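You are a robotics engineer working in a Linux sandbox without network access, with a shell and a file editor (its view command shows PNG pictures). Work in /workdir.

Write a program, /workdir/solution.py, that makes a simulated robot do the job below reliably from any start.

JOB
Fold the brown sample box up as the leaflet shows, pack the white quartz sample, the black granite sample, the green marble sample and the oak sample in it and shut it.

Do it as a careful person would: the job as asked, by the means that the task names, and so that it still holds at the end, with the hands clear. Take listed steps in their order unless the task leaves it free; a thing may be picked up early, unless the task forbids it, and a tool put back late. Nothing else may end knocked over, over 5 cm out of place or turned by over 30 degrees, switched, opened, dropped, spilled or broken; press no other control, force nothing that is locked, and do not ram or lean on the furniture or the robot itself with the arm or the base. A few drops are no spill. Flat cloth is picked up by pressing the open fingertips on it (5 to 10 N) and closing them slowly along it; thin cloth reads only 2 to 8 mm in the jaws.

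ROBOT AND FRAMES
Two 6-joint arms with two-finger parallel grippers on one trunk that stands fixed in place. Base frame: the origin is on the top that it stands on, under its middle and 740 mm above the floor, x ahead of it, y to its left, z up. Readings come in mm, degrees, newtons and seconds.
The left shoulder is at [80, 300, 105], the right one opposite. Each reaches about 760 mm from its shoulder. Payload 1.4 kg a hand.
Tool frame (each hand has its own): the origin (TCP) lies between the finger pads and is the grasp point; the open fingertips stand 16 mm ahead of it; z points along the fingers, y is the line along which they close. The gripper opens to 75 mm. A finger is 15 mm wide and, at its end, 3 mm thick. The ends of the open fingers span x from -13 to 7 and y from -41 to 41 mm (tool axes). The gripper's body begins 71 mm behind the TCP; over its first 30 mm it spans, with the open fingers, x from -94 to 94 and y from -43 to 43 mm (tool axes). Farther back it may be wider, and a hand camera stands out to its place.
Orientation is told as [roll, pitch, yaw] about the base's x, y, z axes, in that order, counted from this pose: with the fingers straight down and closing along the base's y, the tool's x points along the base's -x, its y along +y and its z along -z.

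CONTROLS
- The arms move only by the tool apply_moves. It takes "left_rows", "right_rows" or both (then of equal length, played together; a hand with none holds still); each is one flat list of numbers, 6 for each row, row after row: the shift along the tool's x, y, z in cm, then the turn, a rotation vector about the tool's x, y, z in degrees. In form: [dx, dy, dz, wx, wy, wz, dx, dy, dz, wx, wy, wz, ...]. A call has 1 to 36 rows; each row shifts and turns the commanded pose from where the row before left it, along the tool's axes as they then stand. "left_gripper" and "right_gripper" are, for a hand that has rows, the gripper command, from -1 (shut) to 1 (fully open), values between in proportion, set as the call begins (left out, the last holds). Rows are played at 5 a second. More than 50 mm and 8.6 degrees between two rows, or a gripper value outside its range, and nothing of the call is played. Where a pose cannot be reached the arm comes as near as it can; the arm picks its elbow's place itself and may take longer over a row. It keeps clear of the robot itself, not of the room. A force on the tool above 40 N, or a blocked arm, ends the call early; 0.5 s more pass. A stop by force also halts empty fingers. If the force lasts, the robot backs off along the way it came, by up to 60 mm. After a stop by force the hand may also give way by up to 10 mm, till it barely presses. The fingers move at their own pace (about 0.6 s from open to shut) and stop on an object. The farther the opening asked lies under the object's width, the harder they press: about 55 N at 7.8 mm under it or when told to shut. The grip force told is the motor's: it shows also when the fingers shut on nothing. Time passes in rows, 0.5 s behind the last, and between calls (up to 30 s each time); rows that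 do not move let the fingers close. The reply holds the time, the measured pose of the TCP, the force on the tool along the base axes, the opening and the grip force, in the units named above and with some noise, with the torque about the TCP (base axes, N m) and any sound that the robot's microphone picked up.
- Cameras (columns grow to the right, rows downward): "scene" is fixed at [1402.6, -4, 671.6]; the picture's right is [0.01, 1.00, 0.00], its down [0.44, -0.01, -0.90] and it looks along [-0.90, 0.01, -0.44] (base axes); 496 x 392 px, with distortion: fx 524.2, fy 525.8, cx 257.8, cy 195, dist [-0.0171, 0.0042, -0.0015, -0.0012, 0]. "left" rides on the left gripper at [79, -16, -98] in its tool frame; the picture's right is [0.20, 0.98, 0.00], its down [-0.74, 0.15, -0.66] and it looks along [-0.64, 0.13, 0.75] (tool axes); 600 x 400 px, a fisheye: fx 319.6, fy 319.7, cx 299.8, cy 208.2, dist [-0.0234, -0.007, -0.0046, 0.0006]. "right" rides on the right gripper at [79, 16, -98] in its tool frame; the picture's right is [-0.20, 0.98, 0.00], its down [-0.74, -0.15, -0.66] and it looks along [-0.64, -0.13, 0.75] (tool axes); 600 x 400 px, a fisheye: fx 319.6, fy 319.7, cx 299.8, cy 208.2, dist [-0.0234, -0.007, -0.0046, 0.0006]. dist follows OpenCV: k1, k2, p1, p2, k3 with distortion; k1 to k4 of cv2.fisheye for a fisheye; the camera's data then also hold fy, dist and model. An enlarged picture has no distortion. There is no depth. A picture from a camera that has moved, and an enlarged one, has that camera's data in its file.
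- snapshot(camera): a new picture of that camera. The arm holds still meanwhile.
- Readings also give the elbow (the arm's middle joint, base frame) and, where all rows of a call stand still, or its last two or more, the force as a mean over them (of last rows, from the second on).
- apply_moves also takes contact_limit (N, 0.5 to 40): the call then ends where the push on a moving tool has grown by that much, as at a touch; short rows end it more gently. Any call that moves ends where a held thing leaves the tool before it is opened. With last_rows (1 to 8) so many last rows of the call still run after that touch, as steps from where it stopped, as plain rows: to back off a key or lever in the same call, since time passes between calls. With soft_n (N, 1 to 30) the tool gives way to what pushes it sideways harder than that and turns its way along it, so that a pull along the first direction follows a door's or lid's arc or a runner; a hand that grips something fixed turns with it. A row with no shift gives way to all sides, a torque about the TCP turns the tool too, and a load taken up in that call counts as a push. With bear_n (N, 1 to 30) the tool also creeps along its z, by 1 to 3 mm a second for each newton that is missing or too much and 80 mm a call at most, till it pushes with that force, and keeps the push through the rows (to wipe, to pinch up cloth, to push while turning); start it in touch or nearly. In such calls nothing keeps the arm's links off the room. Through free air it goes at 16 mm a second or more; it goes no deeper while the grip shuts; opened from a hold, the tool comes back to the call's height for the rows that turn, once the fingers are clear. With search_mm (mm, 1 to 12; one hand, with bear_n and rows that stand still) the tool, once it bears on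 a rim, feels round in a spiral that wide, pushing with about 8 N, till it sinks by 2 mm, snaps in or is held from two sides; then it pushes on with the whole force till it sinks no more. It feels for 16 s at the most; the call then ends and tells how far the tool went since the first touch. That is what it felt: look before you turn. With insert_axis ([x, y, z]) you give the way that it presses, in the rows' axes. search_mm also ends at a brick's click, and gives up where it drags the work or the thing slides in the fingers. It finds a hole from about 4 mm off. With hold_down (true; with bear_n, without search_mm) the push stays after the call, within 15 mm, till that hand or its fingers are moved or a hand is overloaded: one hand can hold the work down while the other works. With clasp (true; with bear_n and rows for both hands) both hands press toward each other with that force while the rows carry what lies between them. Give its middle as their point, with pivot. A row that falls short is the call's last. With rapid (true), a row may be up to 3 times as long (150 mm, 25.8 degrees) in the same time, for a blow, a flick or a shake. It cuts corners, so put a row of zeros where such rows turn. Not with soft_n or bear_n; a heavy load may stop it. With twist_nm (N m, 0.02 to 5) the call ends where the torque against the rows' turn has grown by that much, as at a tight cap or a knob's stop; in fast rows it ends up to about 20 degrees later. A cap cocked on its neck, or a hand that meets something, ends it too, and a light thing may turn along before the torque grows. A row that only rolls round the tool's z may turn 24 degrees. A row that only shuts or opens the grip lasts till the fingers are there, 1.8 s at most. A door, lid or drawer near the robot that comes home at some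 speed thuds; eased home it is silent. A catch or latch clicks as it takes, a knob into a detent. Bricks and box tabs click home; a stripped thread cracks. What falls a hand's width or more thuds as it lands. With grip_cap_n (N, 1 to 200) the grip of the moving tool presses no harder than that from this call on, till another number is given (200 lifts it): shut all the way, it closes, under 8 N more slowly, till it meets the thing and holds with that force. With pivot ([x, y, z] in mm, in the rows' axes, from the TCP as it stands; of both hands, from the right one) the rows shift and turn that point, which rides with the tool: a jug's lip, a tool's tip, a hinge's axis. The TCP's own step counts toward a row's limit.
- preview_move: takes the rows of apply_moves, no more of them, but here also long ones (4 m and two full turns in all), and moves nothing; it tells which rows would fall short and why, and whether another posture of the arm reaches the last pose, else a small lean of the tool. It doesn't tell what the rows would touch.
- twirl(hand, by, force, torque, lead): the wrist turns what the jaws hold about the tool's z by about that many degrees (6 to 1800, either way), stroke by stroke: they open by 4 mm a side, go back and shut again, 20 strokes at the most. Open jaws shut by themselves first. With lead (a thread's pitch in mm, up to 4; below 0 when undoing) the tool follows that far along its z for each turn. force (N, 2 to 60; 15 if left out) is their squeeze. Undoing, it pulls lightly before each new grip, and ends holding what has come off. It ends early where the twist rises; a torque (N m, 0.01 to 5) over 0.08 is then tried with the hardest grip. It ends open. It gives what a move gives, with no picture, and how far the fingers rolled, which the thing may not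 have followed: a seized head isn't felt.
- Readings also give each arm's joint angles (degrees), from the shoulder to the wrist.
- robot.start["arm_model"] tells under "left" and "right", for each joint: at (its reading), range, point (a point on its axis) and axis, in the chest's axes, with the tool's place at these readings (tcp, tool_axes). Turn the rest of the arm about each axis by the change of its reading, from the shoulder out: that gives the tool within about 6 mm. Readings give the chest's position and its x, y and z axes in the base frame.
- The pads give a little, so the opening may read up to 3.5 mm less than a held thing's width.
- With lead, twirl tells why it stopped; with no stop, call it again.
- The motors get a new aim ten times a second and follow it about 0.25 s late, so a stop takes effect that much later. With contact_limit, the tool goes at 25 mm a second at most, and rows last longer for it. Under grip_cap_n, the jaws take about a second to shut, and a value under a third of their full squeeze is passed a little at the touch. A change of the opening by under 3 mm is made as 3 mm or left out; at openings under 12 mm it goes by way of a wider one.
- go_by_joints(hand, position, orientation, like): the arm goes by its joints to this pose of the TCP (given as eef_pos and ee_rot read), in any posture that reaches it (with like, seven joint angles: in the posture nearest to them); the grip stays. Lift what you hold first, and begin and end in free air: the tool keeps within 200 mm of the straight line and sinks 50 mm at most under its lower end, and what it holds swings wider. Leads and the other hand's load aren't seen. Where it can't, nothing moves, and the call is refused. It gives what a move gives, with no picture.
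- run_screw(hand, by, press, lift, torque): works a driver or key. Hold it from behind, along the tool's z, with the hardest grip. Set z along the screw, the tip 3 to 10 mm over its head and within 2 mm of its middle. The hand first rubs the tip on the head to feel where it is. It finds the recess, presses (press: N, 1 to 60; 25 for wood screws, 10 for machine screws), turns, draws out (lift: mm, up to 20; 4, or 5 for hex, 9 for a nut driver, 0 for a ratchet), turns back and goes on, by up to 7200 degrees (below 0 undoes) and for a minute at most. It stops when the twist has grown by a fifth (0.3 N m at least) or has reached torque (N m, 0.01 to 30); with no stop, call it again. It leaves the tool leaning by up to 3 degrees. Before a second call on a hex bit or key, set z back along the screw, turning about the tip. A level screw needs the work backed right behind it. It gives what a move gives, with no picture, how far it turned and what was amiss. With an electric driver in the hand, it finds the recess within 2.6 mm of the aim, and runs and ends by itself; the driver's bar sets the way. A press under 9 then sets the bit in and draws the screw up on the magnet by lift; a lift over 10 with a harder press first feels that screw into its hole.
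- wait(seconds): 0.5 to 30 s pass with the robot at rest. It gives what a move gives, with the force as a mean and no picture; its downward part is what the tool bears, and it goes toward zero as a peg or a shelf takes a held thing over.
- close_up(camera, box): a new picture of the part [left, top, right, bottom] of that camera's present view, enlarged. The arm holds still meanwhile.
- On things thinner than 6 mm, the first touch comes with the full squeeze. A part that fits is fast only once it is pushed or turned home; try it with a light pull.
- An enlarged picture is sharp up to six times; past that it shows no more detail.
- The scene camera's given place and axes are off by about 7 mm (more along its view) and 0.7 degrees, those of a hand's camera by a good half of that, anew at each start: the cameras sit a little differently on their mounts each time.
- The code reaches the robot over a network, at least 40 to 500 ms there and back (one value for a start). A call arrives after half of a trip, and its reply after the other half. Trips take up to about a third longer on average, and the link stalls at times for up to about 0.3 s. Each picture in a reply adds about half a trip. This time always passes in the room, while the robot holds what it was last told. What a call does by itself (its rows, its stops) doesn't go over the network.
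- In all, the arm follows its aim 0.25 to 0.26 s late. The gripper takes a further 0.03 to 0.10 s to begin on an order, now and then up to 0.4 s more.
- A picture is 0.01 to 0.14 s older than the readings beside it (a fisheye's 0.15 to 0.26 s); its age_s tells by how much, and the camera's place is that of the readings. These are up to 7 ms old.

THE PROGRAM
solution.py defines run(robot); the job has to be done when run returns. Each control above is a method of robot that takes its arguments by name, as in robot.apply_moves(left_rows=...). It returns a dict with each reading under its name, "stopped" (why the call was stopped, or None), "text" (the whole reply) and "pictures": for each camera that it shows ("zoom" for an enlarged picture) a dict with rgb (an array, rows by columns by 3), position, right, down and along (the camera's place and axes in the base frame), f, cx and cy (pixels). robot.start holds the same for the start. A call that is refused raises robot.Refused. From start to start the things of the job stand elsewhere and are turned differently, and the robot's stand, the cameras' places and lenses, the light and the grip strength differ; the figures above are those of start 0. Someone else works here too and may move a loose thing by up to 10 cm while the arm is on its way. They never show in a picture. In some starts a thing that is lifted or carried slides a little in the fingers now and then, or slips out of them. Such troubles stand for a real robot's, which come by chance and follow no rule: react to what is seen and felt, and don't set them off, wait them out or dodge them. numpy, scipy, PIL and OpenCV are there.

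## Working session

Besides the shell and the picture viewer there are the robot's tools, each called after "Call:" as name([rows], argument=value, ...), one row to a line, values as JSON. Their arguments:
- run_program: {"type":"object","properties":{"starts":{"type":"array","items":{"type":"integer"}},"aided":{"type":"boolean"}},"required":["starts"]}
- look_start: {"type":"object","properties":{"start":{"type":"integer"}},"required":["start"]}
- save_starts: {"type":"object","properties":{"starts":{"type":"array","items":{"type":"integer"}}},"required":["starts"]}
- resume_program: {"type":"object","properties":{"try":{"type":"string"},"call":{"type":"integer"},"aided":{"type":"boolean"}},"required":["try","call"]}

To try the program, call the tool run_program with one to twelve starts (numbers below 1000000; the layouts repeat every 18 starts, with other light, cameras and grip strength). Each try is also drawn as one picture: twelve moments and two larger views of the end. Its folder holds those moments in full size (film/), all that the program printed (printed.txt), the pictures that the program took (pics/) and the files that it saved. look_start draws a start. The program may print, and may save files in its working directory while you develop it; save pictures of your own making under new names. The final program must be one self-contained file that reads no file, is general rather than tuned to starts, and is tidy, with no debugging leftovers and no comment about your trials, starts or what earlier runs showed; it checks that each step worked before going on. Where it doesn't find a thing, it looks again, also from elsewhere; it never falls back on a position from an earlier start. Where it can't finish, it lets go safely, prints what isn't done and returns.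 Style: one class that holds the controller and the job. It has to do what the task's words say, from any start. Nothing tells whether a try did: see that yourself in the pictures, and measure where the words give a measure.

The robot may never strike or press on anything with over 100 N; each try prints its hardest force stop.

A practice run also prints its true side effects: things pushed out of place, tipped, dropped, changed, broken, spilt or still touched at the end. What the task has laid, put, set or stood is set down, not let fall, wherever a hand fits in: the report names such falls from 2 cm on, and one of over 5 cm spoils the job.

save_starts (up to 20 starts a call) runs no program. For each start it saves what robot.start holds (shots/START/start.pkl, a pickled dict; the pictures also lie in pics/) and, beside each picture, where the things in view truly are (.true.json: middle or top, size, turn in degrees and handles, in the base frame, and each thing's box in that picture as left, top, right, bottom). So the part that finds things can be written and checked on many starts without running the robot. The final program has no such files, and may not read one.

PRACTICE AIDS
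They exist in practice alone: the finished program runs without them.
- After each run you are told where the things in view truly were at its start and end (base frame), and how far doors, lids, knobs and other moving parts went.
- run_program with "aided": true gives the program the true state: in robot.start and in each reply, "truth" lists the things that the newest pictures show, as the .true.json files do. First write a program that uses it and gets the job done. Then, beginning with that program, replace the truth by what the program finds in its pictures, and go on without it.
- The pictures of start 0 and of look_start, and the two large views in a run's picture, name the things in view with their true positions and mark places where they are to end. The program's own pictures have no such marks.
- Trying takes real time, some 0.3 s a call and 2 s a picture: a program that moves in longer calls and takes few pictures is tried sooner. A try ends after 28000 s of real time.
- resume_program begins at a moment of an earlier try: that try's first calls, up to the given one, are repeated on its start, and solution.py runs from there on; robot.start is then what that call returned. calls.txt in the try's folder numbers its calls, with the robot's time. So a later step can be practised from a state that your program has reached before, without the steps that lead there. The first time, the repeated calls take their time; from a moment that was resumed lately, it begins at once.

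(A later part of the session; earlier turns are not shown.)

Call:
run_program(starts=[144,146,148,150,151,158,163,153])

```text
start 144: the program ran to its end; ended at 1157 s after 528 calls; force stops 0; side effects: none; picture: runs/119_start144/film.png
truly, at the start (base frame, mm): brown sample box middle [181.0, -24.0, 2.0], turned 44.0 degrees; white quartz sample middle [527.0, 187.0, 14.0], turned -154.0 degrees; brown sample box inside top [179.0, -23.0, 3.0], turned 44.0 degrees; black granite sample middle [410.0, 230.0, 14.0], turned -154.0 degrees; green marble sample middle [458.0, 147.0, 14.0], turned -146.0 degrees; oak sample middle [479.0, 270.0, 14.0], turned -153.0 degrees; blue sample tray middle [469.0, 209.0, 6.0], turned -150.0 degrees; brown sample box inner wall middle [288.0, -136.0, 2.0], turned to 0.0 degrees (shut 90.0, open 0.0); brown sample box wall top middle [269.0, -116.0, 2.0], turned to -0.0 degrees (shut 90.0, open 0.0); brown sample box front wall middle [250.0, -97.0, 2.0], turned to -0.0 degrees (shut 90.0, open 0.0); brown sample box left front ear middle [179.0, -167.0, 2.0], turned to -0.0 degrees (shut 90.0, open 0.0); brown sample box right back ear middle [183.0, 118.0, 2.0], turned to 0.0 degrees (shut 90.0, open 0.0); brown sample box right front ear middle [324.0, -28.0, 2.0], turned to -0.0 degrees (shut 90.0, open 0.0); brown sample box right side middle [253.0, 46.0, 2.0], turned to -0.0 degrees (shut 90.0, open 0.0); brown sample box right lid wing middle [107.0, 182.0, 2.0], turned to 0.0 degrees (shut 90.0, open 0.0); brown sample box left side middle [108.0, -94.0, 2.0], turned to -0.0 degrees (shut 90.0, open 0.0)
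truly, at the end (base frame, mm): brown sample box middle [292.0, -91.0, 2.0], turned 9.0 degrees; green marble sample middle [266.0, -124.0, 13.0], turned 101.0 degrees; brown sample box wall top middle [304.0, -163.0, 50.0], turned to 86.1 degrees (shut 90.0, open 0.0); red t-shirt middle [114.0, 567.0, 34.0], its own corners (two of the hem, then the upper outer ends) [[150.0, 572.0, 1.0], [102.0, 538.0, 1.0], [69.0, 477.0, 1.0], [118.0, 633.0, 1.0]], the middle of its top edge [86.0, 545.0, 60.0], 17% lying open; brown sample box left front ear middle [257.0, -171.0, 26.0], turned to 89.6 degrees (shut 90.0, open 0.0); brown sample box front wall middle [304.0, -166.0, 26.0], turned to 89.4 degrees (shut 90.0, open 0.0); brown sample box inner wall middle [303.0, -159.0, 26.0], turned to 93.1 degrees (shut 90.0, open 0.0); brown sample box lid flap middle [303.0, -155.0, 30.0], turned to 87.3 degrees (shut 90.0, open 0.0); brown sample box right front ear middle [351.0, -155.0, 26.0], turned to 89.6 degrees (shut 90.0, open 0.0); brown sample box lid middle [291.0, -84.0, 50.0], turned to 92.3 degrees (shut 90.0, open 0.0); brown sample box left lid wing middle [222.0, -98.0, 31.0], turned to 96.5 degrees (shut 90.0, open 0.0); brown sample box left side middle [216.0, -103.0, 26.0], turned to 89.2 degrees (shut 90.0, open 0.0); blue sample tray middle [469.0, 209.0, 6.0], turned -150.0 degrees; brown sample box right lid wing middle [361.0, -75.0, 31.0], turned to 96.3 degrees (shut 90.0, open 0.0); brown sample box right side middle [368.0, -78.0, 26.0], turned to 89.2 degrees (shut 90.0, open 0.0); brown sample box left back ear middle [231.0, -26.0, 26.0], turned to 89.7 degrees (shut 90.0, open 0.0)
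truly, parts that move: brown sample box inner wall turns from 90 (shut) to 0 (open) degrees: 0 at the start, -7.6 to 108.5 on the way, 93.1 at the end; brown sample box wall top turns from 90 (shut) to 0 (open) degrees: -0 at the start, -0 to 120.8 on the way, 86.1 at the end; brown sample box front wall turns from 90 (shut) to 0 (open) degrees: -0 at the start, -0 to 91.5 on the way, 89.4 at the end; brown sample box left front ear turns from 90 (shut) to 0 (open) degrees: -0 at the start, -1.9 to 159.6 on the way, 89.6 at the end; brown sample box right back ear turns from 90 (shut) to 0 (open) degrees: 0 at the start, -2.6 to 172 on the way, 91 at the end; brown sample box right front ear turns from 90 (shut) to 0 (open) degrees: -0 at the start, -2.6 to 159.7 on the way, 89.6 at the end; brown sample box right side turns from 90 (shut) to 0 (open) degrees: -0 at the start, -0 to 135.7 on the way, 89.2 at the end; brown sample box right lid wing turns from 90 (shut) to 0 (open) degrees: 0 at the start, 0 to 172 on the way, 96.3 at the end

start 146: the program ran to its end; ended at 1276 s after 490 calls; force stops 0; side effects: none; picture: runs/119_start146/film.png
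truly, at the start (base frame, mm): brown sample box middle [234.0, -144.0, 2.0], turned 136.0 degrees; white quartz sample middle [487.0, 121.0, 14.0], turned -131.0 degrees; brown sample box inside top [233.0, -146.0, 3.0], turned 136.0 degrees; black granite sample middle [363.0, 115.0, 14.0], turned -131.0 degrees; green marble sample middle [439.0, 57.0, 14.0], turned -123.0 degrees; oak sample middle [411.0, 179.0, 14.0], turned -130.0 degrees; brown sample box left side middle [306.0, -215.0, 2.0], turned to -0.0 degrees (shut 90.0, open 0.0); brown sample box left front ear middle [377.0, -142.0, 2.0], turned to -0.0 degrees (shut 90.0, open 0.0); brown sample box left back ear middle [235.0, -286.0, 2.0], turned to 0.0 degrees (shut 90.0, open 0.0); blue sample tray middle [425.0, 118.0, 6.0], turned -127.0 degrees; brown sample box front wall middle [304.0, -72.0, 2.0], turned to -0.0 degrees (shut 90.0, open 0.0); brown sample box left lid wing middle [159.0, -350.0, 2.0], turned to 0.0 degrees (shut 90.0, open 0.0); brown sample box back wall middle [163.0, -216.0, 2.0], turned to -0.0 degrees (shut 90.0, open 0.0); brown sample box wall top middle [323.0, -53.0, 2.0], turned to -0.0 degrees (shut 90.0, open 0.0); brown sample box inner wall middle [342.0, -34.0, 2.0], turned to 0.0 degrees (shut 90.0, open 0.0); red t-shirt middle [184.0, 496.0, 34.0], its own corners (two of the hem, then the upper outer ends) [[221.0, 501.0, 1.0], [173.0, 468.0, 1.0], [140.0, 406.0, 1.0], [189.0, 562.0, 1.0]], the middle of its top edge [157.0, 474.0, 60.0], 17% lying open
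truly, at the end (base frame, mm): brown sample box middle [233.0, -160.0, 2.0], turned 18.0 degrees; red t-shirt middle [184.0, 496.0, 34.0], its own corners (two of the hem, then the upper outer ends) [[221.0, 501.0, 1.0], [173.0, 468.0, 1.0], [140.0, 406.0, 1.0], [189.0, 562.0, 1.0]], the middle of its top edge [157.0, 474.0, 60.0], 17% lying open; brown sample box wall top middle [256.0, -230.0, 50.0], turned to 79.7 degrees (shut 90.0, open 0.0); brown sample box left front ear middle [211.0, -245.0, 26.0], turned to 89.6 degrees (shut 90.0, open 0.0); brown sample box front wall middle [257.0, -233.0, 26.0], turned to 89.5 degrees (shut 90.0, open 0.0); brown sample box inner wall middle [254.0, -226.0, 27.0], turned to 99.3 degrees (shut 90.0, open 0.0); brown sample box lid flap middle [253.0, -222.0, 24.0], turned to 84.7 degrees (shut 90.0, open 0.0); brown sample box lid middle [231.0, -153.0, 46.0], turned to 95.0 degrees (shut 90.0, open 0.0); brown sample box left side middle [160.0, -184.0, 26.0], turned to 89.6 degrees (shut 90.0, open 0.0); brown sample box left lid wing middle [165.0, -177.0, 28.0], turned to 97.8 degrees (shut 90.0, open 0.0); brown sample box right lid wing middle [297.0, -134.0, 28.0], turned to 97.6 degrees (shut 90.0, open 0.0); brown sample box right side middle [306.0, -136.0, 26.0], turned to 89.9 degrees (shut 90.0, open 0.0); brown sample box left back ear middle [163.0, -106.0, 26.0], turned to 89.5 degrees (shut 90.0, open 0.0); brown sample box back wall middle [209.0, -86.0, 26.0], turned to 87.6 degrees (shut 90.0, open 0.0); blue sample tray middle [425.0, 118.0, 6.0], turned -127.0 degrees
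truly, parts that move: brown sample box left side turns from 90 (shut) to 0 (open) degrees: -0 at the start, -0 to 137.1 on the way, 89.6 at the end; brown sample box left front ear turns from 90 (shut) to 0 (open) degrees: -0 at the start, -5.4 to 161.5 on the way, 89.6 at the end; brown sample box left back ear turns from 90 (shut) to 0 (open) degrees: 0 at the start, -5.4 to 172.1 on the way, 89.5 at the end; brown sample box front wall turns from 90 (shut) to 0 (open) degrees: -0 at the start, -0 to 91.3 on the way, 89.5 at the end; brown sample box left lid wing turns from 90 (shut) to 0 (open) degrees: 0 at the start, -0.2 to 172 on the way, 97.8 at the end; brown sample box back wall turns from 90 (shut) to 0 (open) degrees: -0 at the start, -0.5 to 87.6 on the way, 87.6 at the end; brown sample box wall top turns from 90 (shut) to 0 (open) degrees: -0 at the start, -0 to 99.2 on the way, 79.7 at the end; brown sample box inner wall turns from 90 (shut) to 0 (open) degrees: 0 at the start, -7.5 to 110.9 on the way, 99.3 at the end

start 148: the program ran to its end; ended at 1305 s after 540 calls; force stops 0; side effects: none; picture: runs/119_start148/film.png
truly, at the start (base frame, mm): brown sample box middle [270.0, -59.0, 2.0], turned 39.0 degrees; white quartz sample middle [480.0, 184.0, 14.0], turned -15.0 degrees; brown sample box inside top [269.0, -58.0, 3.0], turned 39.0 degrees; black granite sample middle [541.0, 75.0, 14.0], turned -15.0 degrees; green marble sample middle [559.0, 169.0, 14.0], turned -7.0 degrees; oak sample middle [463.0, 89.0, 14.0], turned -14.0 degrees; brown sample box inner wall middle [367.0, -180.0, 2.0], turned to 0.0 degrees (shut 90.0, open 0.0); brown sample box wall top middle [350.0, -159.0, 2.0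], turned to -0.0 degrees (shut 90.0, open 0.0); brown sample box left front ear middle [255.0, -202.0, 2.0], turned to -0.0 degrees (shut 90.0, open 0.0); brown sample box front wall middle [333.0, -137.0, 2.0], turned to -0.0 degrees (shut 90.0, open 0.0); blue sample tray middle [511.0, 129.0, 6.0], turned -11.0 degrees; brown sample box right front ear middle [412.0, -76.0, 2.0], turned to -0.0 degrees (shut 90.0, open 0.0); brown sample box right lid wing middle [215.0, 153.0, 2.0], turned to 0.0 degrees (shut 90.0, open 0.0); brown sample box right back ear middle [285.0, 82.0, 2.0], turned to 0.0 degrees (shut 90.0, open 0.0); brown sample box left side middle [191.0, -122.0, 2.0], turned to -0.0 degrees (shut 90.0, open 0.0); red t-shirt middle [184.0, 496.0, 34.0], its own corners (two of the hem, then the upper outer ends) [[221.0, 501.0, 1.0], [173.0, 468.0, 1.0], [140.0, 406.0, 1.0], [189.0, 562.0, 1.0]], the middle of its top edge [157.0, 474.0, 60.0], 17% lying open
truly, at the end (base frame, mm): brown sample box middle [338.0, -152.0, 2.0], turned 18.0 degrees; brown sample box inside top [338.0, -150.0, 3.0], turned 18.0 degrees; green marble sample middle [319.0, -188.0, 13.0], turned -72.0 degrees; red t-shirt middle [184.0, 496.0, 34.0], its own corners (two of the hem, then the upper outer ends) [[221.0, 501.0, 1.0], [173.0, 468.0, 1.0], [140.0, 406.0, 1.0], [189.0, 562.0, 1.0]], the middle of its top edge [157.0, 474.0, 60.0], 17% lying open; brown sample box left front ear middle [316.0, -236.0, 26.0], turned to 89.6 degrees (shut 90.0, open 0.0); brown sample box wall top middle [361.0, -222.0, 50.0], turned to 84.3 degrees (shut 90.0, open 0.0); brown sample box front wall middle [362.0, -225.0, 26.0], turned to 89.4 degrees (shut 90.0, open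 0.0); brown sample box inner wall middle [360.0, -218.0, 27.0], turned to 94.8 degrees (shut 90.0, open 0.0); brown sample box lid flap middle [358.0, -214.0, 23.0], turned to 85.0 degrees (shut 90.0, open 0.0); brown sample box left side middle [265.0, -176.0, 26.0], turned to 89.7 degrees (shut 90.0, open 0.0); brown sample box left lid wing middle [271.0, -169.0, 28.0], turned to 97.3 degrees (shut 90.0, open 0.0); brown sample box right front ear middle [406.0, -207.0, 26.0], turned to 89.6 degrees (shut 90.0, open 0.0); brown sample box lid middle [336.0, -146.0, 46.0], turned to 94.7 degrees (shut 90.0, open 0.0); brown sample box left back ear middle [269.0, -98.0, 26.0], turned to 89.9 degrees (shut 90.0, open 0.0); brown sample box right lid wing middle [403.0, -126.0, 28.0], turned to 97.2 degrees (shut 90.0, open 0.0); brown sample box right side middle [411.0, -129.0, 26.0], turned to 89.7 degrees (shut 90.0, open 0.0)
truly, parts that move: brown sample box inner wall turns from 90 (shut) to 0 (open) degrees: 0 at the start, -8.4 to 110.7 on the way, 94.8 at the end; brown sample box wall top turns from 90 (shut) to 0 (open) degrees: -0 at the start, -0 to 119 on the way, 84.3 at the end; brown sample box left front ear turns from 90 (shut) to 0 (open) degrees: -0 at the start, -5.7 to 161 on the way, 89.6 at the end; brown sample box front wall turns from 90 (shut) to 0 (open) degrees: -0 at the start, -0 to 91.2 on the way, 89.4 at the end; brown sample box right front ear turns from 90 (shut) to 0 (open) degrees: -0 at the start, -4.8 to 159.8 on the way, 89.6 at the end; brown sample box right lid wing turns from 90 (shut) to 0 (open) degrees: 0 at the start, 0 to 172 on the way, 97.2 at the end; brown sample box right back ear turns from 90 (shut) to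 0 (open) degrees: 0 at the start, -4.8 to 172.1 on the way, 90.9 at the end; brown sample box left side turns from 90 (shut) to 0 (open) degrees: -0 at the start, -0 to 137.3 on the way, 89.7 at the end

start 150: the program ran to its end; ended at 1171 s after 524 calls; force stops 0; side effects: none; picture: runs/119_start150/film.png
truly, at the start (base frame, mm): brown sample box middle [239.0, -90.0, 2.0], turned 73.0 degrees; white quartz sample middle [400.0, 159.0, 14.0], turned -176.0 degrees; brown sample box inside top [237.0, -89.0, 3.0], turned 73.0 degrees; black granite sample middle [308.0, 244.0, 14.0], turned -176.0 degrees; green marble sample middle [321.0, 148.0, 14.0], turned -168.0 degrees; oak sample middle [388.0, 254.0, 14.0], turned -175.0 degrees; blue sample tray middle [354.0, 201.0, 6.0], turned -172.0 degrees; brown sample box left front ear middle [307.0, -216.0, 2.0], turned to -0.0 degrees (shut 90.0, open 0.0); brown sample box inner wall middle [387.0, -135.0, 2.0], turned to -0.0 degrees (shut 90.0, open 0.0); brown sample box wall top middle [361.0, -127.0, 2.0], turned to -0.0 degrees (shut 90.0, open 0.0); brown sample box front wall middle [335.0, -119.0, 2.0], turned to -0.0 degrees (shut 90.0, open 0.0); brown sample box left side middle [209.0, -186.0, 2.0], turned to -0.0 degrees (shut 90.0, open 0.0); white laundry tray middle [332.0, 290.0, -157.0], turned 45.0 degrees; brown sample box right front ear middle [366.0, -24.0, 2.0], turned to -0.0 degrees (shut 90.0, open 0.0); brown sample box right side middle [268.0, 6.0, 2.0], turned to -0.0 degrees (shut 90.0, open 0.0); brown sample box left back ear middle [114.0, -157.0, 2.0], turned to 0.0 degrees (shut 90.0, open 0.0)
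truly, at the end (base frame, mm): brown sample box middle [197.0, 32.0, 2.0], turned -160.0 degrees; green marble sample middle [212.0, 65.0, 13.0], turned 19.0 degrees; oak sample middle [159.0, 45.0, 13.0], turned 109.0 degrees; red t-shirt middle [78.0, 531.0, 34.0], its own corners (two of the hem, then the upper outer ends) [[115.0, 537.0, 1.0], [67.0, 503.0, 1.0], [34.0, 442.0, 1.0], [83.0, 598.0, 1.0]], the middle of its top edge [51.0, 509.0, 60.0], 17% lying open; blue sample tray middle [354.0, 202.0, 6.0], turned -172.0 degrees; brown sample box wall top middle [172.0, 102.0, 50.0], turned to 82.2 degrees (shut 90.0, open 0.0); brown sample box front wall middle [171.0, 105.0, 26.0], turned to 89.5 degrees (shut 90.0, open 0.0); brown sample box inner wall middle [173.0, 98.0, 27.0], turned to 96.9 degrees (shut 90.0, open 0.0); brown sample box lid flap middle [175.0, 94.0, 29.0], turned to 86.7 degrees (shut 90.0, open 0.0); brown sample box left side middle [268.0, 58.0, 26.0], turned to 91.5 degrees (shut 90.0, open 0.0); brown sample box right back ear middle [174.0, -54.0, 26.0], turned to 89.6 degrees (shut 90.0, open 0.0); brown sample box back wall middle [223.0, -41.0, 26.0], turned to 87.4 degrees (shut 90.0, open 0.0); brown sample box lid middle [199.0, 26.0, 49.0], turned to 93.0 degrees (shut 90.0, open 0.0); white laundry tray middle [332.0, 290.0, -157.0], turned 45.0 degrees
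truly, parts that move: brown sample box left front ear turns from 90 (shut) to 0 (open) degrees: -0 at the start, -5.1 to 158.1 on the way, 89.6 at the end; brown sample box inner wall turns from 90 (shut) to 0 (open) degrees: -0 at the start, -7.6 to 108.7 on the way, 96.9 at the end; brown sample box wall top turns from 90 (shut) to 0 (open) degrees: -0 at the start, -0 to 98.2 on the way, 82.2 at the end; brown sample box front wall turns from 90 (shut) to 0 (open) degrees: -0 at the start, -0 to 91.1 on the way, 89.5 at the end; brown sample box left side turns from 90 (shut) to 0 (open) degrees: -0 at the start, -0 to 137 on the way, 91.5 at the end; brown sample box right front ear turns from 90 (shut) to 0 (open) degrees: -0 at the start, -4.2 to 158.5 on the way, 89.6 at the end; brown sample box right side turns from 90 (shut) to 0 (open) degrees: -0 at the start, -0 to 136.5 on the way, 89.3 at the end; brown sample box left back ear turns from 90 (shut) to 0 (open) degrees: 0 at the start, -5.1 to 172.1 on the way, 89.5 at the end
Trying to fold the lid up: the box has been moved.

start 151: the program ran to its end; ended at 1166 s after 520 calls; force stops 0; side effects: none; picture: runs/119_start151/film.png
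truly, at the start (base frame, mm): brown sample box middle [158.0, -195.0, 2.0], turned 139.0 degrees; white quartz sample middle [395.0, 144.0, 14.0], turned 144.0 degrees; brown sample box inside top [157.0, -197.0, 3.0], turned 139.0 degrees; black granite sample middle [379.0, 268.0, 14.0], turned 144.0 degrees; green marble sample middle [328.0, 187.0, 14.0], turned 152.0 degrees; oak sample middle [446.0, 226.0, 14.0], turned 145.0 degrees; blue sample tray middle [387.0, 206.0, 6.0], turned 148.0 degrees; brown sample box left front ear middle [301.0, -184.0, 2.0], turned to -0.0 degrees (shut 90.0, open 0.0); brown sample box left side middle [233.0, -262.0, 2.0], turned to -0.0 degrees (shut 90.0, open 0.0); brown sample box left back ear middle [167.0, -337.0, 2.0], turned to 0.0 degrees (shut 90.0, open 0.0); brown sample box front wall middle [224.0, -120.0, 2.0], turned to -0.0 degrees (shut 90.0, open 0.0); brown sample box wall top middle [242.0, -99.0, 2.0], turned to -0.0 degrees (shut 90.0, open 0.0); white laundry tray middle [332.0, 290.0, -157.0], turned 45.0 degrees; brown sample box inner wall middle [260.0, -79.0, 2.0], turned to 0.0 degrees (shut 90.0, open 0.0); brown sample box back wall middle [91.0, -271.0, 2.0], turned to -0.0 degrees (shut 90.0, open 0.0); brown sample box left lid wing middle [95.0, -405.0, 2.0], turned to 0.0 degrees (shut 90.0, open 0.0)
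truly, at the end (base frame, mm): brown sample box middle [225.0, -152.0, 2.0], turned 11.0 degrees; brown sample box wall top middle [239.0, -224.0, 50.0], turned to 79.6 degrees (shut 90.0, open 0.0); brown sample box front wall middle [240.0, -228.0, 26.0], turned to 89.5 degrees (shut 90.0, open 0.0); brown sample box inner wall middle [238.0, -221.0, 27.0], turned to 99.4 degrees (shut 90.0, open 0.0); brown sample box lid flap middle [237.0, -216.0, 27.0], turned to 85.9 degrees (shut 90.0, open 0.0); red t-shirt middle [78.0, 531.0, 34.0], its own corners (two of the hem, then the upper outer ends) [[115.0, 537.0, 1.0], [67.0, 503.0, 1.0], [34.0, 442.0, 1.0], [83.0, 598.0, 1.0]], the middle of its top edge [51.0, 509.0, 60.0], 17% lying open; brown sample box lid middle [224.0, -145.0, 48.0], turned to 93.8 degrees (shut 90.0, open 0.0); blue sample tray middle [392.0, 213.0, 6.0], turned 151.0 degrees; brown sample box left side middle [150.0, -167.0, 26.0], turned to 90.0 degrees (shut 90.0, open 0.0); brown sample box right lid wing middle [293.0, -135.0, 30.0], turned to 96.8 degrees (shut 90.0, open 0.0); brown sample box right side middle [300.0, -138.0, 26.0], turned to 91.3 degrees (shut 90.0, open 0.0); brown sample box back wall middle [211.0, -76.0, 26.0], turned to 87.5 degrees (shut 90.0, open 0.0); brown sample box right back ear middle [260.0, -71.0, 25.0], turned to 89.5 degrees (shut 90.0, open 0.0); white laundry tray middle [332.0, 290.0, -157.0], turned 45.0 degrees
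truly, parts that move: brown sample box left front ear turns from 90 (shut) to 0 (open) degrees: -0 at the start, -4.7 to 160.1 on the way, 89.6 at the end; brown sample box left side turns from 90 (shut) to 0 (open) degrees: -0 at the start, -0 to 136.8 on the way, 90 at the end; brown sample box left back ear turns from 90 (shut) to 0 (open) degrees: 0 at the start, -4.7 to 172 on the way, 89.4 at the end; brown sample box front wall turns from 90 (shut) to 0 (open) degrees: -0 at the start, -0 to 91.6 on the way, 89.5 at the end; brown sample box wall top turns from 90 (shut) to 0 (open) degrees: -0 at the start, -0 to 108.2 on the way, 79.6 at the end; brown sample box inner wall turns from 90 (shut) to 0 (open) degrees: 0 at the start, -7.5 to 103 on the way, 99.4 at the end; brown sample box back wall turns from 90 (shut) to 0 (open) degrees: -0 at the start, -0.9 to 87.5 on the way, 87.5 at the end; brown sample box left lid wing turns from 90 (shut) to 0 (open) degrees: 0 at the start, 0 to 172 on the way, 96.4 at the end
Trying to fold the back wall up: a move fell short.

start 158: the program ran to its end; ended at 1116 s after 508 calls; force stops 0; side effects: none; picture: runs/119_start158/film.png
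truly, at the start (base frame, mm): brown sample box middle [303.0, -185.0, 2.0], turned 10.0 degrees; white quartz sample middle [422.0, 214.0, 14.0], turned -1.0 degrees; brown sample box inside top [302.0, -183.0, 3.0], turned 10.0 degrees; black granite sample middle [507.0, 122.0, 14.0], turned -1.0 degrees; green marble sample middle [502.0, 218.0, 14.0], turned 7.0 degrees; oak sample middle [427.0, 118.0, 14.0], turned 0.0 degrees; brown sample box right front ear middle [419.0, -268.0, 2.0], turned to -0.0 degrees (shut 90.0, open 0.0); brown sample box wall top middle [325.0, -311.0, 2.0], turned to -0.0 degrees (shut 90.0, open 0.0); brown sample box front wall middle [320.0, -284.0, 2.0], turned to -0.0 degrees (shut 90.0, open 0.0); brown sample box inner wall middle [329.0, -338.0, 2.0], turned to -0.0 degrees (shut 90.0, open 0.0); blue sample tray middle [465.0, 168.0, 6.0], turned 3.0 degrees; brown sample box right side middle [402.0, -167.0, 2.0], turned to -0.0 degrees (shut 90.0, open 0.0); brown sample box left front ear middle [221.0, -303.0, 2.0], turned to -0.0 degrees (shut 90.0, open 0.0); brown sample box left side middle [203.0, -202.0, 2.0], turned to -0.0 degrees (shut 90.0, open 0.0); brown sample box right back ear middle [384.0, -69.0, 2.0], turned to 0.0 degrees (shut 90.0, open 0.0); brown sample box lid flap middle [253.0, 98.0, 2.0], turned to 0.0 degrees (shut 90.0, open 0.0)
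truly, at the end (base frame, mm): brown sample box middle [220.0, -155.0, 2.0], turned -5.0 degrees; red t-shirt middle [184.0, 496.0, 34.0], its own corners (two of the hem, then the upper outer ends) [[221.0, 501.0, 1.0], [173.0, 468.0, 1.0], [140.0, 406.0, 1.0], [189.0, 562.0, 1.0]], the middle of its top edge [157.0, 474.0, 60.0], 17% lying open; brown sample box wall top middle [214.0, -228.0, 50.0], turned to 84.1 degrees (shut 90.0, open 0.0); brown sample box right front ear middle [261.0, -232.0, 25.0], turned to 89.6 degrees (shut 90.0, open 0.0); brown sample box front wall middle [214.0, -232.0, 26.0], turned to 89.4 degrees (shut 90.0, open 0.0); brown sample box inner wall middle [215.0, -224.0, 27.0], turned to 95.0 degrees (shut 90.0, open 0.0); brown sample box lid flap middle [215.0, -220.0, 25.0], turned to 85.3 degrees (shut 90.0, open 0.0); brown sample box lid middle [221.0, -148.0, 47.0], turned to 94.4 degrees (shut 90.0, open 0.0); brown sample box right side middle [297.0, -161.0, 26.0], turned to 90.2 degrees (shut 90.0, open 0.0); brown sample box right lid wing middle [291.0, -156.0, 29.0], turned to 96.2 degrees (shut 90.0, open 0.0); brown sample box left lid wing middle [151.0, -145.0, 29.0], turned to 96.1 degrees (shut 90.0, open 0.0); brown sample box left side middle [144.0, -149.0, 26.0], turned to 89.6 degrees (shut 90.0, open 0.0); blue sample tray middle [465.0, 168.0, 6.0], turned 3.0 degrees; brown sample box right back ear middle [276.0, -86.0, 25.0], turned to 89.4 degrees (shut 90.0, open 0.0); brown sample box back wall middle [227.0, -78.0, 26.0], turned to 87.5 degrees (shut 90.0, open 0.0); brown sample box left back ear middle [177.0, -78.0, 26.0], turned to 89.7 degrees (shut 90.0, open 0.0)
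truly, parts that move: brown sample box right front ear turns from 90 (shut) to 0 (open) degrees: -0 at the start, -4.3 to 159.4 on the way, 89.6 at the end; brown sample box wall top turns from 90 (shut) to 0 (open) degrees: -0 at the start, -0 to 123.3 on the way, 84.1 at the end; brown sample box front wall turns from 90 (shut) to 0 (open) degrees: -0 at the start, -0 to 91.2 on the way, 89.4 at the end; brown sample box inner wall turns from 90 (shut) to 0 (open) degrees: -0 at the start, -7.3 to 108.5 on the way, 95 at the end; brown sample box right side turns from 90 (shut) to 0 (open) degrees: -0 at the start, -0 to 136.6 on the way, 90.2 at the end; brown sample box left front ear turns from 90 (shut) to 0 (open) degrees: -0 at the start, -3 to 160.7 on the way, 89.6 at the end; brown sample box left side turns from 90 (shut) to 0 (open) degrees: -0 at the start, -0 to 135.9 on the way, 89.6 at the end; brown sample box right back ear turns from 90 (shut) to 0 (open) degrees: 0 at the start, -4.3 to 172.1 on the way, 89.4 at the end

start 163: the program ran to its end; ended at 1238 s after 510 calls; force stops 0; side effects: none; picture: runs/119_start163/film.png
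truly, at the start (base frame, mm): brown sample box middle [280.0, -74.0, 2.0], turned 75.0 degrees; white quartz sample middle [493.0, 182.0, 14.0], turned -52.0 degrees; brown sample box inside top [279.0, -74.0, 3.0], turned 75.0 degrees; black granite sample middle [474.0, 59.0, 14.0], turned -52.0 degrees; green marble sample middle [546.0, 123.0, 14.0], turned -44.0 degrees; oak sample middle [421.0, 118.0, 14.0], turned -51.0 degrees; brown sample box left front ear middle [353.0, -198.0, 2.0], turned to -0.0 degrees (shut 90.0, open 0.0); brown sample box inner wall middle [430.0, -114.0, 2.0], turned to 0.0 degrees (shut 90.0, open 0.0); brown sample box left side middle [254.0, -172.0, 2.0], turned to -0.0 degrees (shut 90.0, open 0.0); brown sample box wall top middle [404.0, -107.0, 2.0], turned to -0.0 degrees (shut 90.0, open 0.0); blue sample tray middle [484.0, 120.0, 6.0], turned -48.0 degrees; brown sample box front wall middle [378.0, -100.0, 2.0], turned to -0.0 degrees (shut 90.0, open 0.0); red t-shirt middle [184.0, 496.0, 34.0], its own corners (two of the hem, then the upper outer ends) [[221.0, 501.0, 1.0], [173.0, 468.0, 1.0], [140.0, 406.0, 1.0], [189.0, 562.0, 1.0]], the middle of its top edge [157.0, 474.0, 60.0], 17% lying open; brown sample box left back ear middle [158.0, -146.0, 2.0], turned to 0.0 degrees (shut 90.0, open 0.0); brown sample box right side middle [306.0, 23.0, 2.0], turned to -0.0 degrees (shut 90.0, open 0.0); brown sample box right front ear middle [405.0, -4.0, 2.0], turned to -0.0 degrees (shut 90.0, open 0.0)
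truly, at the end (base frame, mm): brown sample box middle [236.0, 99.0, 2.0], turned 178.0 degrees; red t-shirt middle [184.0, 496.0, 34.0], its own corners (two of the hem, then the upper outer ends) [[221.0, 501.0, 1.0], [173.0, 468.0, 1.0], [140.0, 406.0, 1.0], [189.0, 562.0, 1.0]], the middle of its top edge [157.0, 474.0, 60.0], 17% lying open; brown sample box wall top middle [238.0, 172.0, 50.0], turned to 85.7 degrees (shut 90.0, open 0.0); brown sample box front wall middle [238.0, 175.0, 26.0], turned to 89.4 degrees (shut 90.0, open 0.0); brown sample box inner wall middle [238.0, 168.0, 26.0], turned to 93.4 degrees (shut 90.0, open 0.0); brown sample box lid flap middle [238.0, 164.0, 31.0], turned to 87.2 degrees (shut 90.0, open 0.0); brown sample box right front ear middle [191.0, 173.0, 25.0], turned to 89.6 degrees (shut 90.0, open 0.0); brown sample box lid middle [236.0, 91.0, 50.0], turned to 92.3 degrees (shut 90.0, open 0.0); brown sample box left lid wing middle [306.0, 93.0, 32.0], turned to 97.3 degrees (shut 90.0, open 0.0); brown sample box left side middle [313.0, 96.0, 26.0], turned to 89.2 degrees (shut 90.0, open 0.0); brown sample box right lid wing middle [166.0, 97.0, 32.0], turned to 96.7 degrees (shut 90.0, open 0.0); brown sample box right side middle [160.0, 101.0, 26.0], turned to 90.3 degrees (shut 90.0, open 0.0); blue sample tray middle [484.0, 120.0, 6.0], turned -48.0 degrees; brown sample box back wall middle [234.0, 21.0, 26.0], turned to 87.4 degrees (shut 90.0, open 0.0)
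truly, parts that move: brown sample box left front ear turns from 90 (shut) to 0 (open) degrees: -0 at the start, -2.8 to 161.3 on the way, 89.6 at the end; brown sample box inner wall turns from 90 (shut) to 0 (open) degrees: 0 at the start, -7.7 to 103.4 on the way, 93.4 at the end; brown sample box left side turns from 90 (shut) to 0 (open) degrees: -0 at the start, -0 to 135.8 on the way, 89.2 at the end; brown sample box wall top turns from 90 (shut) to 0 (open) degrees: -0 at the start, -0 to 116.9 on the way, 85.7 at the end; brown sample box front wall turns from 90 (shut) to 0 (open) degrees: -0 at the start, -0 to 91 on the way, 89.4 at the end; brown sample box left back ear turns from 90 (shut) to 0 (open) degrees: 0 at the start, -2.8 to 172.1 on the way, 91.4 at the end; brown sample box right side turns from 90 (shut) to 0 (open) degrees: -0 at the start, -0 to 137.4 on the way, 90.3 at the end; brown sample box right front ear turns from 90 (shut) to 0 (open) degrees: -0 at the start, -6 to 158 on the way, 89.6 at the end
Trying to pack the black granite sample: the left hand does not reach the black granite sample.

start 153: the program ran to its end; ended at 1130 s after 525 calls; force stops 0; side effects: none; picture: runs/119_start153/film.png
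truly, at the start (base frame, mm): brown sample box middle [307.0, -93.0, 2.0], turned 17.0 degrees; white quartz sample middle [560.0, 67.0, 14.0], turned -148.0 degrees; brown sample box inside top [307.0, -91.0, 3.0], turned 17.0 degrees; black granite sample middle [439.0, 97.0, 14.0], turned -148.0 degrees; green marble sample middle [495.0, 20.0, 14.0], turned -140.0 degrees; oak sample middle [503.0, 144.0, 14.0], turned -147.0 degrees; brown sample box inner wall middle [353.0, -241.0, 2.0], turned to 0.0 degrees (shut 90.0, open 0.0); brown sample box wall top middle [345.0, -216.0, 2.0], turned to -0.0 degrees (shut 90.0, open 0.0); brown sample box front wall middle [337.0, -189.0, 2.0], turned to -0.0 degrees (shut 90.0, open 0.0); brown sample box right front ear middle [434.0, -161.0, 2.0], turned to -0.0 degrees (shut 90.0, open 0.0); brown sample box left front ear middle [242.0, -221.0, 2.0], turned to -0.0 degrees (shut 90.0, open 0.0); brown sample box right lid wing middle [335.0, 124.0, 2.0], turned to 0.0 degrees (shut 90.0, open 0.0); brown sample box lid flap middle [223.0, 181.0, 2.0], turned to 0.0 degrees (shut 90.0, open 0.0); brown sample box right side middle [404.0, -63.0, 2.0], turned to -0.0 degrees (shut 90.0, open 0.0); red t-shirt middle [184.0, 425.0, 34.0], its own corners (two of the hem, then the upper outer ends) [[221.0, 431.0, 1.0], [173.0, 397.0, 1.0], [140.0, 336.0, 1.0], [189.0, 491.0, 1.0]], the middle of its top edge [157.0, 403.0, 60.0], 17% lying open; blue sample tray middle [499.0, 82.0, 6.0], turned -144.0 degrees
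truly, at the end (base frame, mm): brown sample box middle [263.0, -136.0, 2.0], turned 5.0 degrees; green marble sample middle [239.0, -173.0, 13.0], turned -175.0 degrees; red t-shirt middle [184.0, 425.0, 34.0], its own corners (two of the hem, then the upper outer ends) [[221.0, 431.0, 1.0], [173.0, 397.0, 1.0], [140.0, 336.0, 1.0], [189.0, 491.0, 1.0]], the middle of its top edge [157.0, 403.0, 60.0], 17% lying open; brown sample box wall top middle [269.0, -209.0, 50.0], turned to 85.3 degrees (shut 90.0, open 0.0); brown sample box front wall middle [270.0, -212.0, 26.0], turned to 89.4 degrees (shut 90.0, open 0.0); brown sample box left front ear middle [222.0, -213.0, 26.0], turned to 89.6 degrees (shut 90.0, open 0.0); brown sample box inner wall middle [269.0, -205.0, 26.0], turned to 93.8 degrees (shut 90.0, open 0.0); brown sample box lid flap middle [269.0, -201.0, 29.0], turned to 86.7 degrees (shut 90.0, open 0.0); brown sample box lid middle [262.0, -129.0, 49.0], turned to 93.0 degrees (shut 90.0, open 0.0); brown sample box left lid wing middle [193.0, -138.0, 31.0], turned to 96.3 degrees (shut 90.0, open 0.0); brown sample box left side middle [187.0, -142.0, 26.0], turned to 89.3 degrees (shut 90.0, open 0.0); brown sample box right lid wing middle [332.0, -126.0, 31.0], turned to 96.4 degrees (shut 90.0, open 0.0); brown sample box right side middle [340.0, -129.0, 26.0], turned to 89.3 degrees (shut 90.0, open 0.0); brown sample box left back ear middle [207.0, -67.0, 26.0], turned to 89.5 degrees (shut 90.0, open 0.0); brown sample box back wall middle [257.0, -58.0, 26.0], turned to 87.4 degrees (shut 90.0, open 0.0)
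truly, parts that move: brown sample box inner wall turns from 90 (shut) to 0 (open) degrees: 0 at the start, -7.9 to 99.8 on the way, 93.8 at the end; brown sample box wall top turns from 90 (shut) to 0 (open) degrees: -0 at the start, -0.5 to 122.6 on the way, 85.3 at the end; brown sample box front wall turns from 90 (shut) to 0 (open) degrees: -0 at the start, -0 to 91.1 on the way, 89.4 at the end; brown sample box right front ear turns from 90 (shut) to 0 (open) degrees: -0 at the start, -5.4 to 159.2 on the way, 89.6 at the end; brown sample box left front ear turns from 90 (shut) to 0 (open) degrees: -0 at the start, -3.2 to 160.4 on the way, 89.6 at the end; brown sample box right lid wing turns from 90 (shut) to 0 (open) degrees: 0 at the start, -0.2 to 172 on the way, 96.4 at the end; brown sample box lid flap turns from 90 (shut) to 0 (open) degrees: 0 at the start, -15.3 to 111.3 on the way, 86.7 at the end; brown sample box right side turns from 90 (shut) to 0 (open) degrees: -0 at the start, -0 to 137.2 on the way, 89.3 at the end
```

```bash
cd /workdir; cat dev/ends.py; python3 dev/ends.py 119_start144 119_start146 119_start148 119_start150 119_start151 119_start158 119_start163 119_start153
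```

```text
import sys,glob,os,re
from PIL import Image,ImageDraw
runs=sys.argv[1:]
W,H=300,200
N=6
sheet=Image.new('RGB',(W*N,H*len(runs)))
for r,run in enumerate(runs):
    d=f'/workdir/runs/{run}'
    hands=sorted(p for p in glob.glob(d+'/pics/*.png') if re.search('_(left|right).png',p))
    # the last ten hand pictures, thinned
    picks=[hands[i] for i in (-10,-9,-8,-7,-1)]+[sorted(glob.glob(d+'/film/*.png'))[-1]]
    for c,p in enumerate(picks):
        im=Image.open(p).convert('RGB').resize((W,H)); ImageDraw.Draw(im).text((3,3),run[-3:]+' '+os.path.basename(p),fill=(255,255,0))
        sheet.paste(im,(c*W,r*H))
sheet.save('/tmp/v.png')
```

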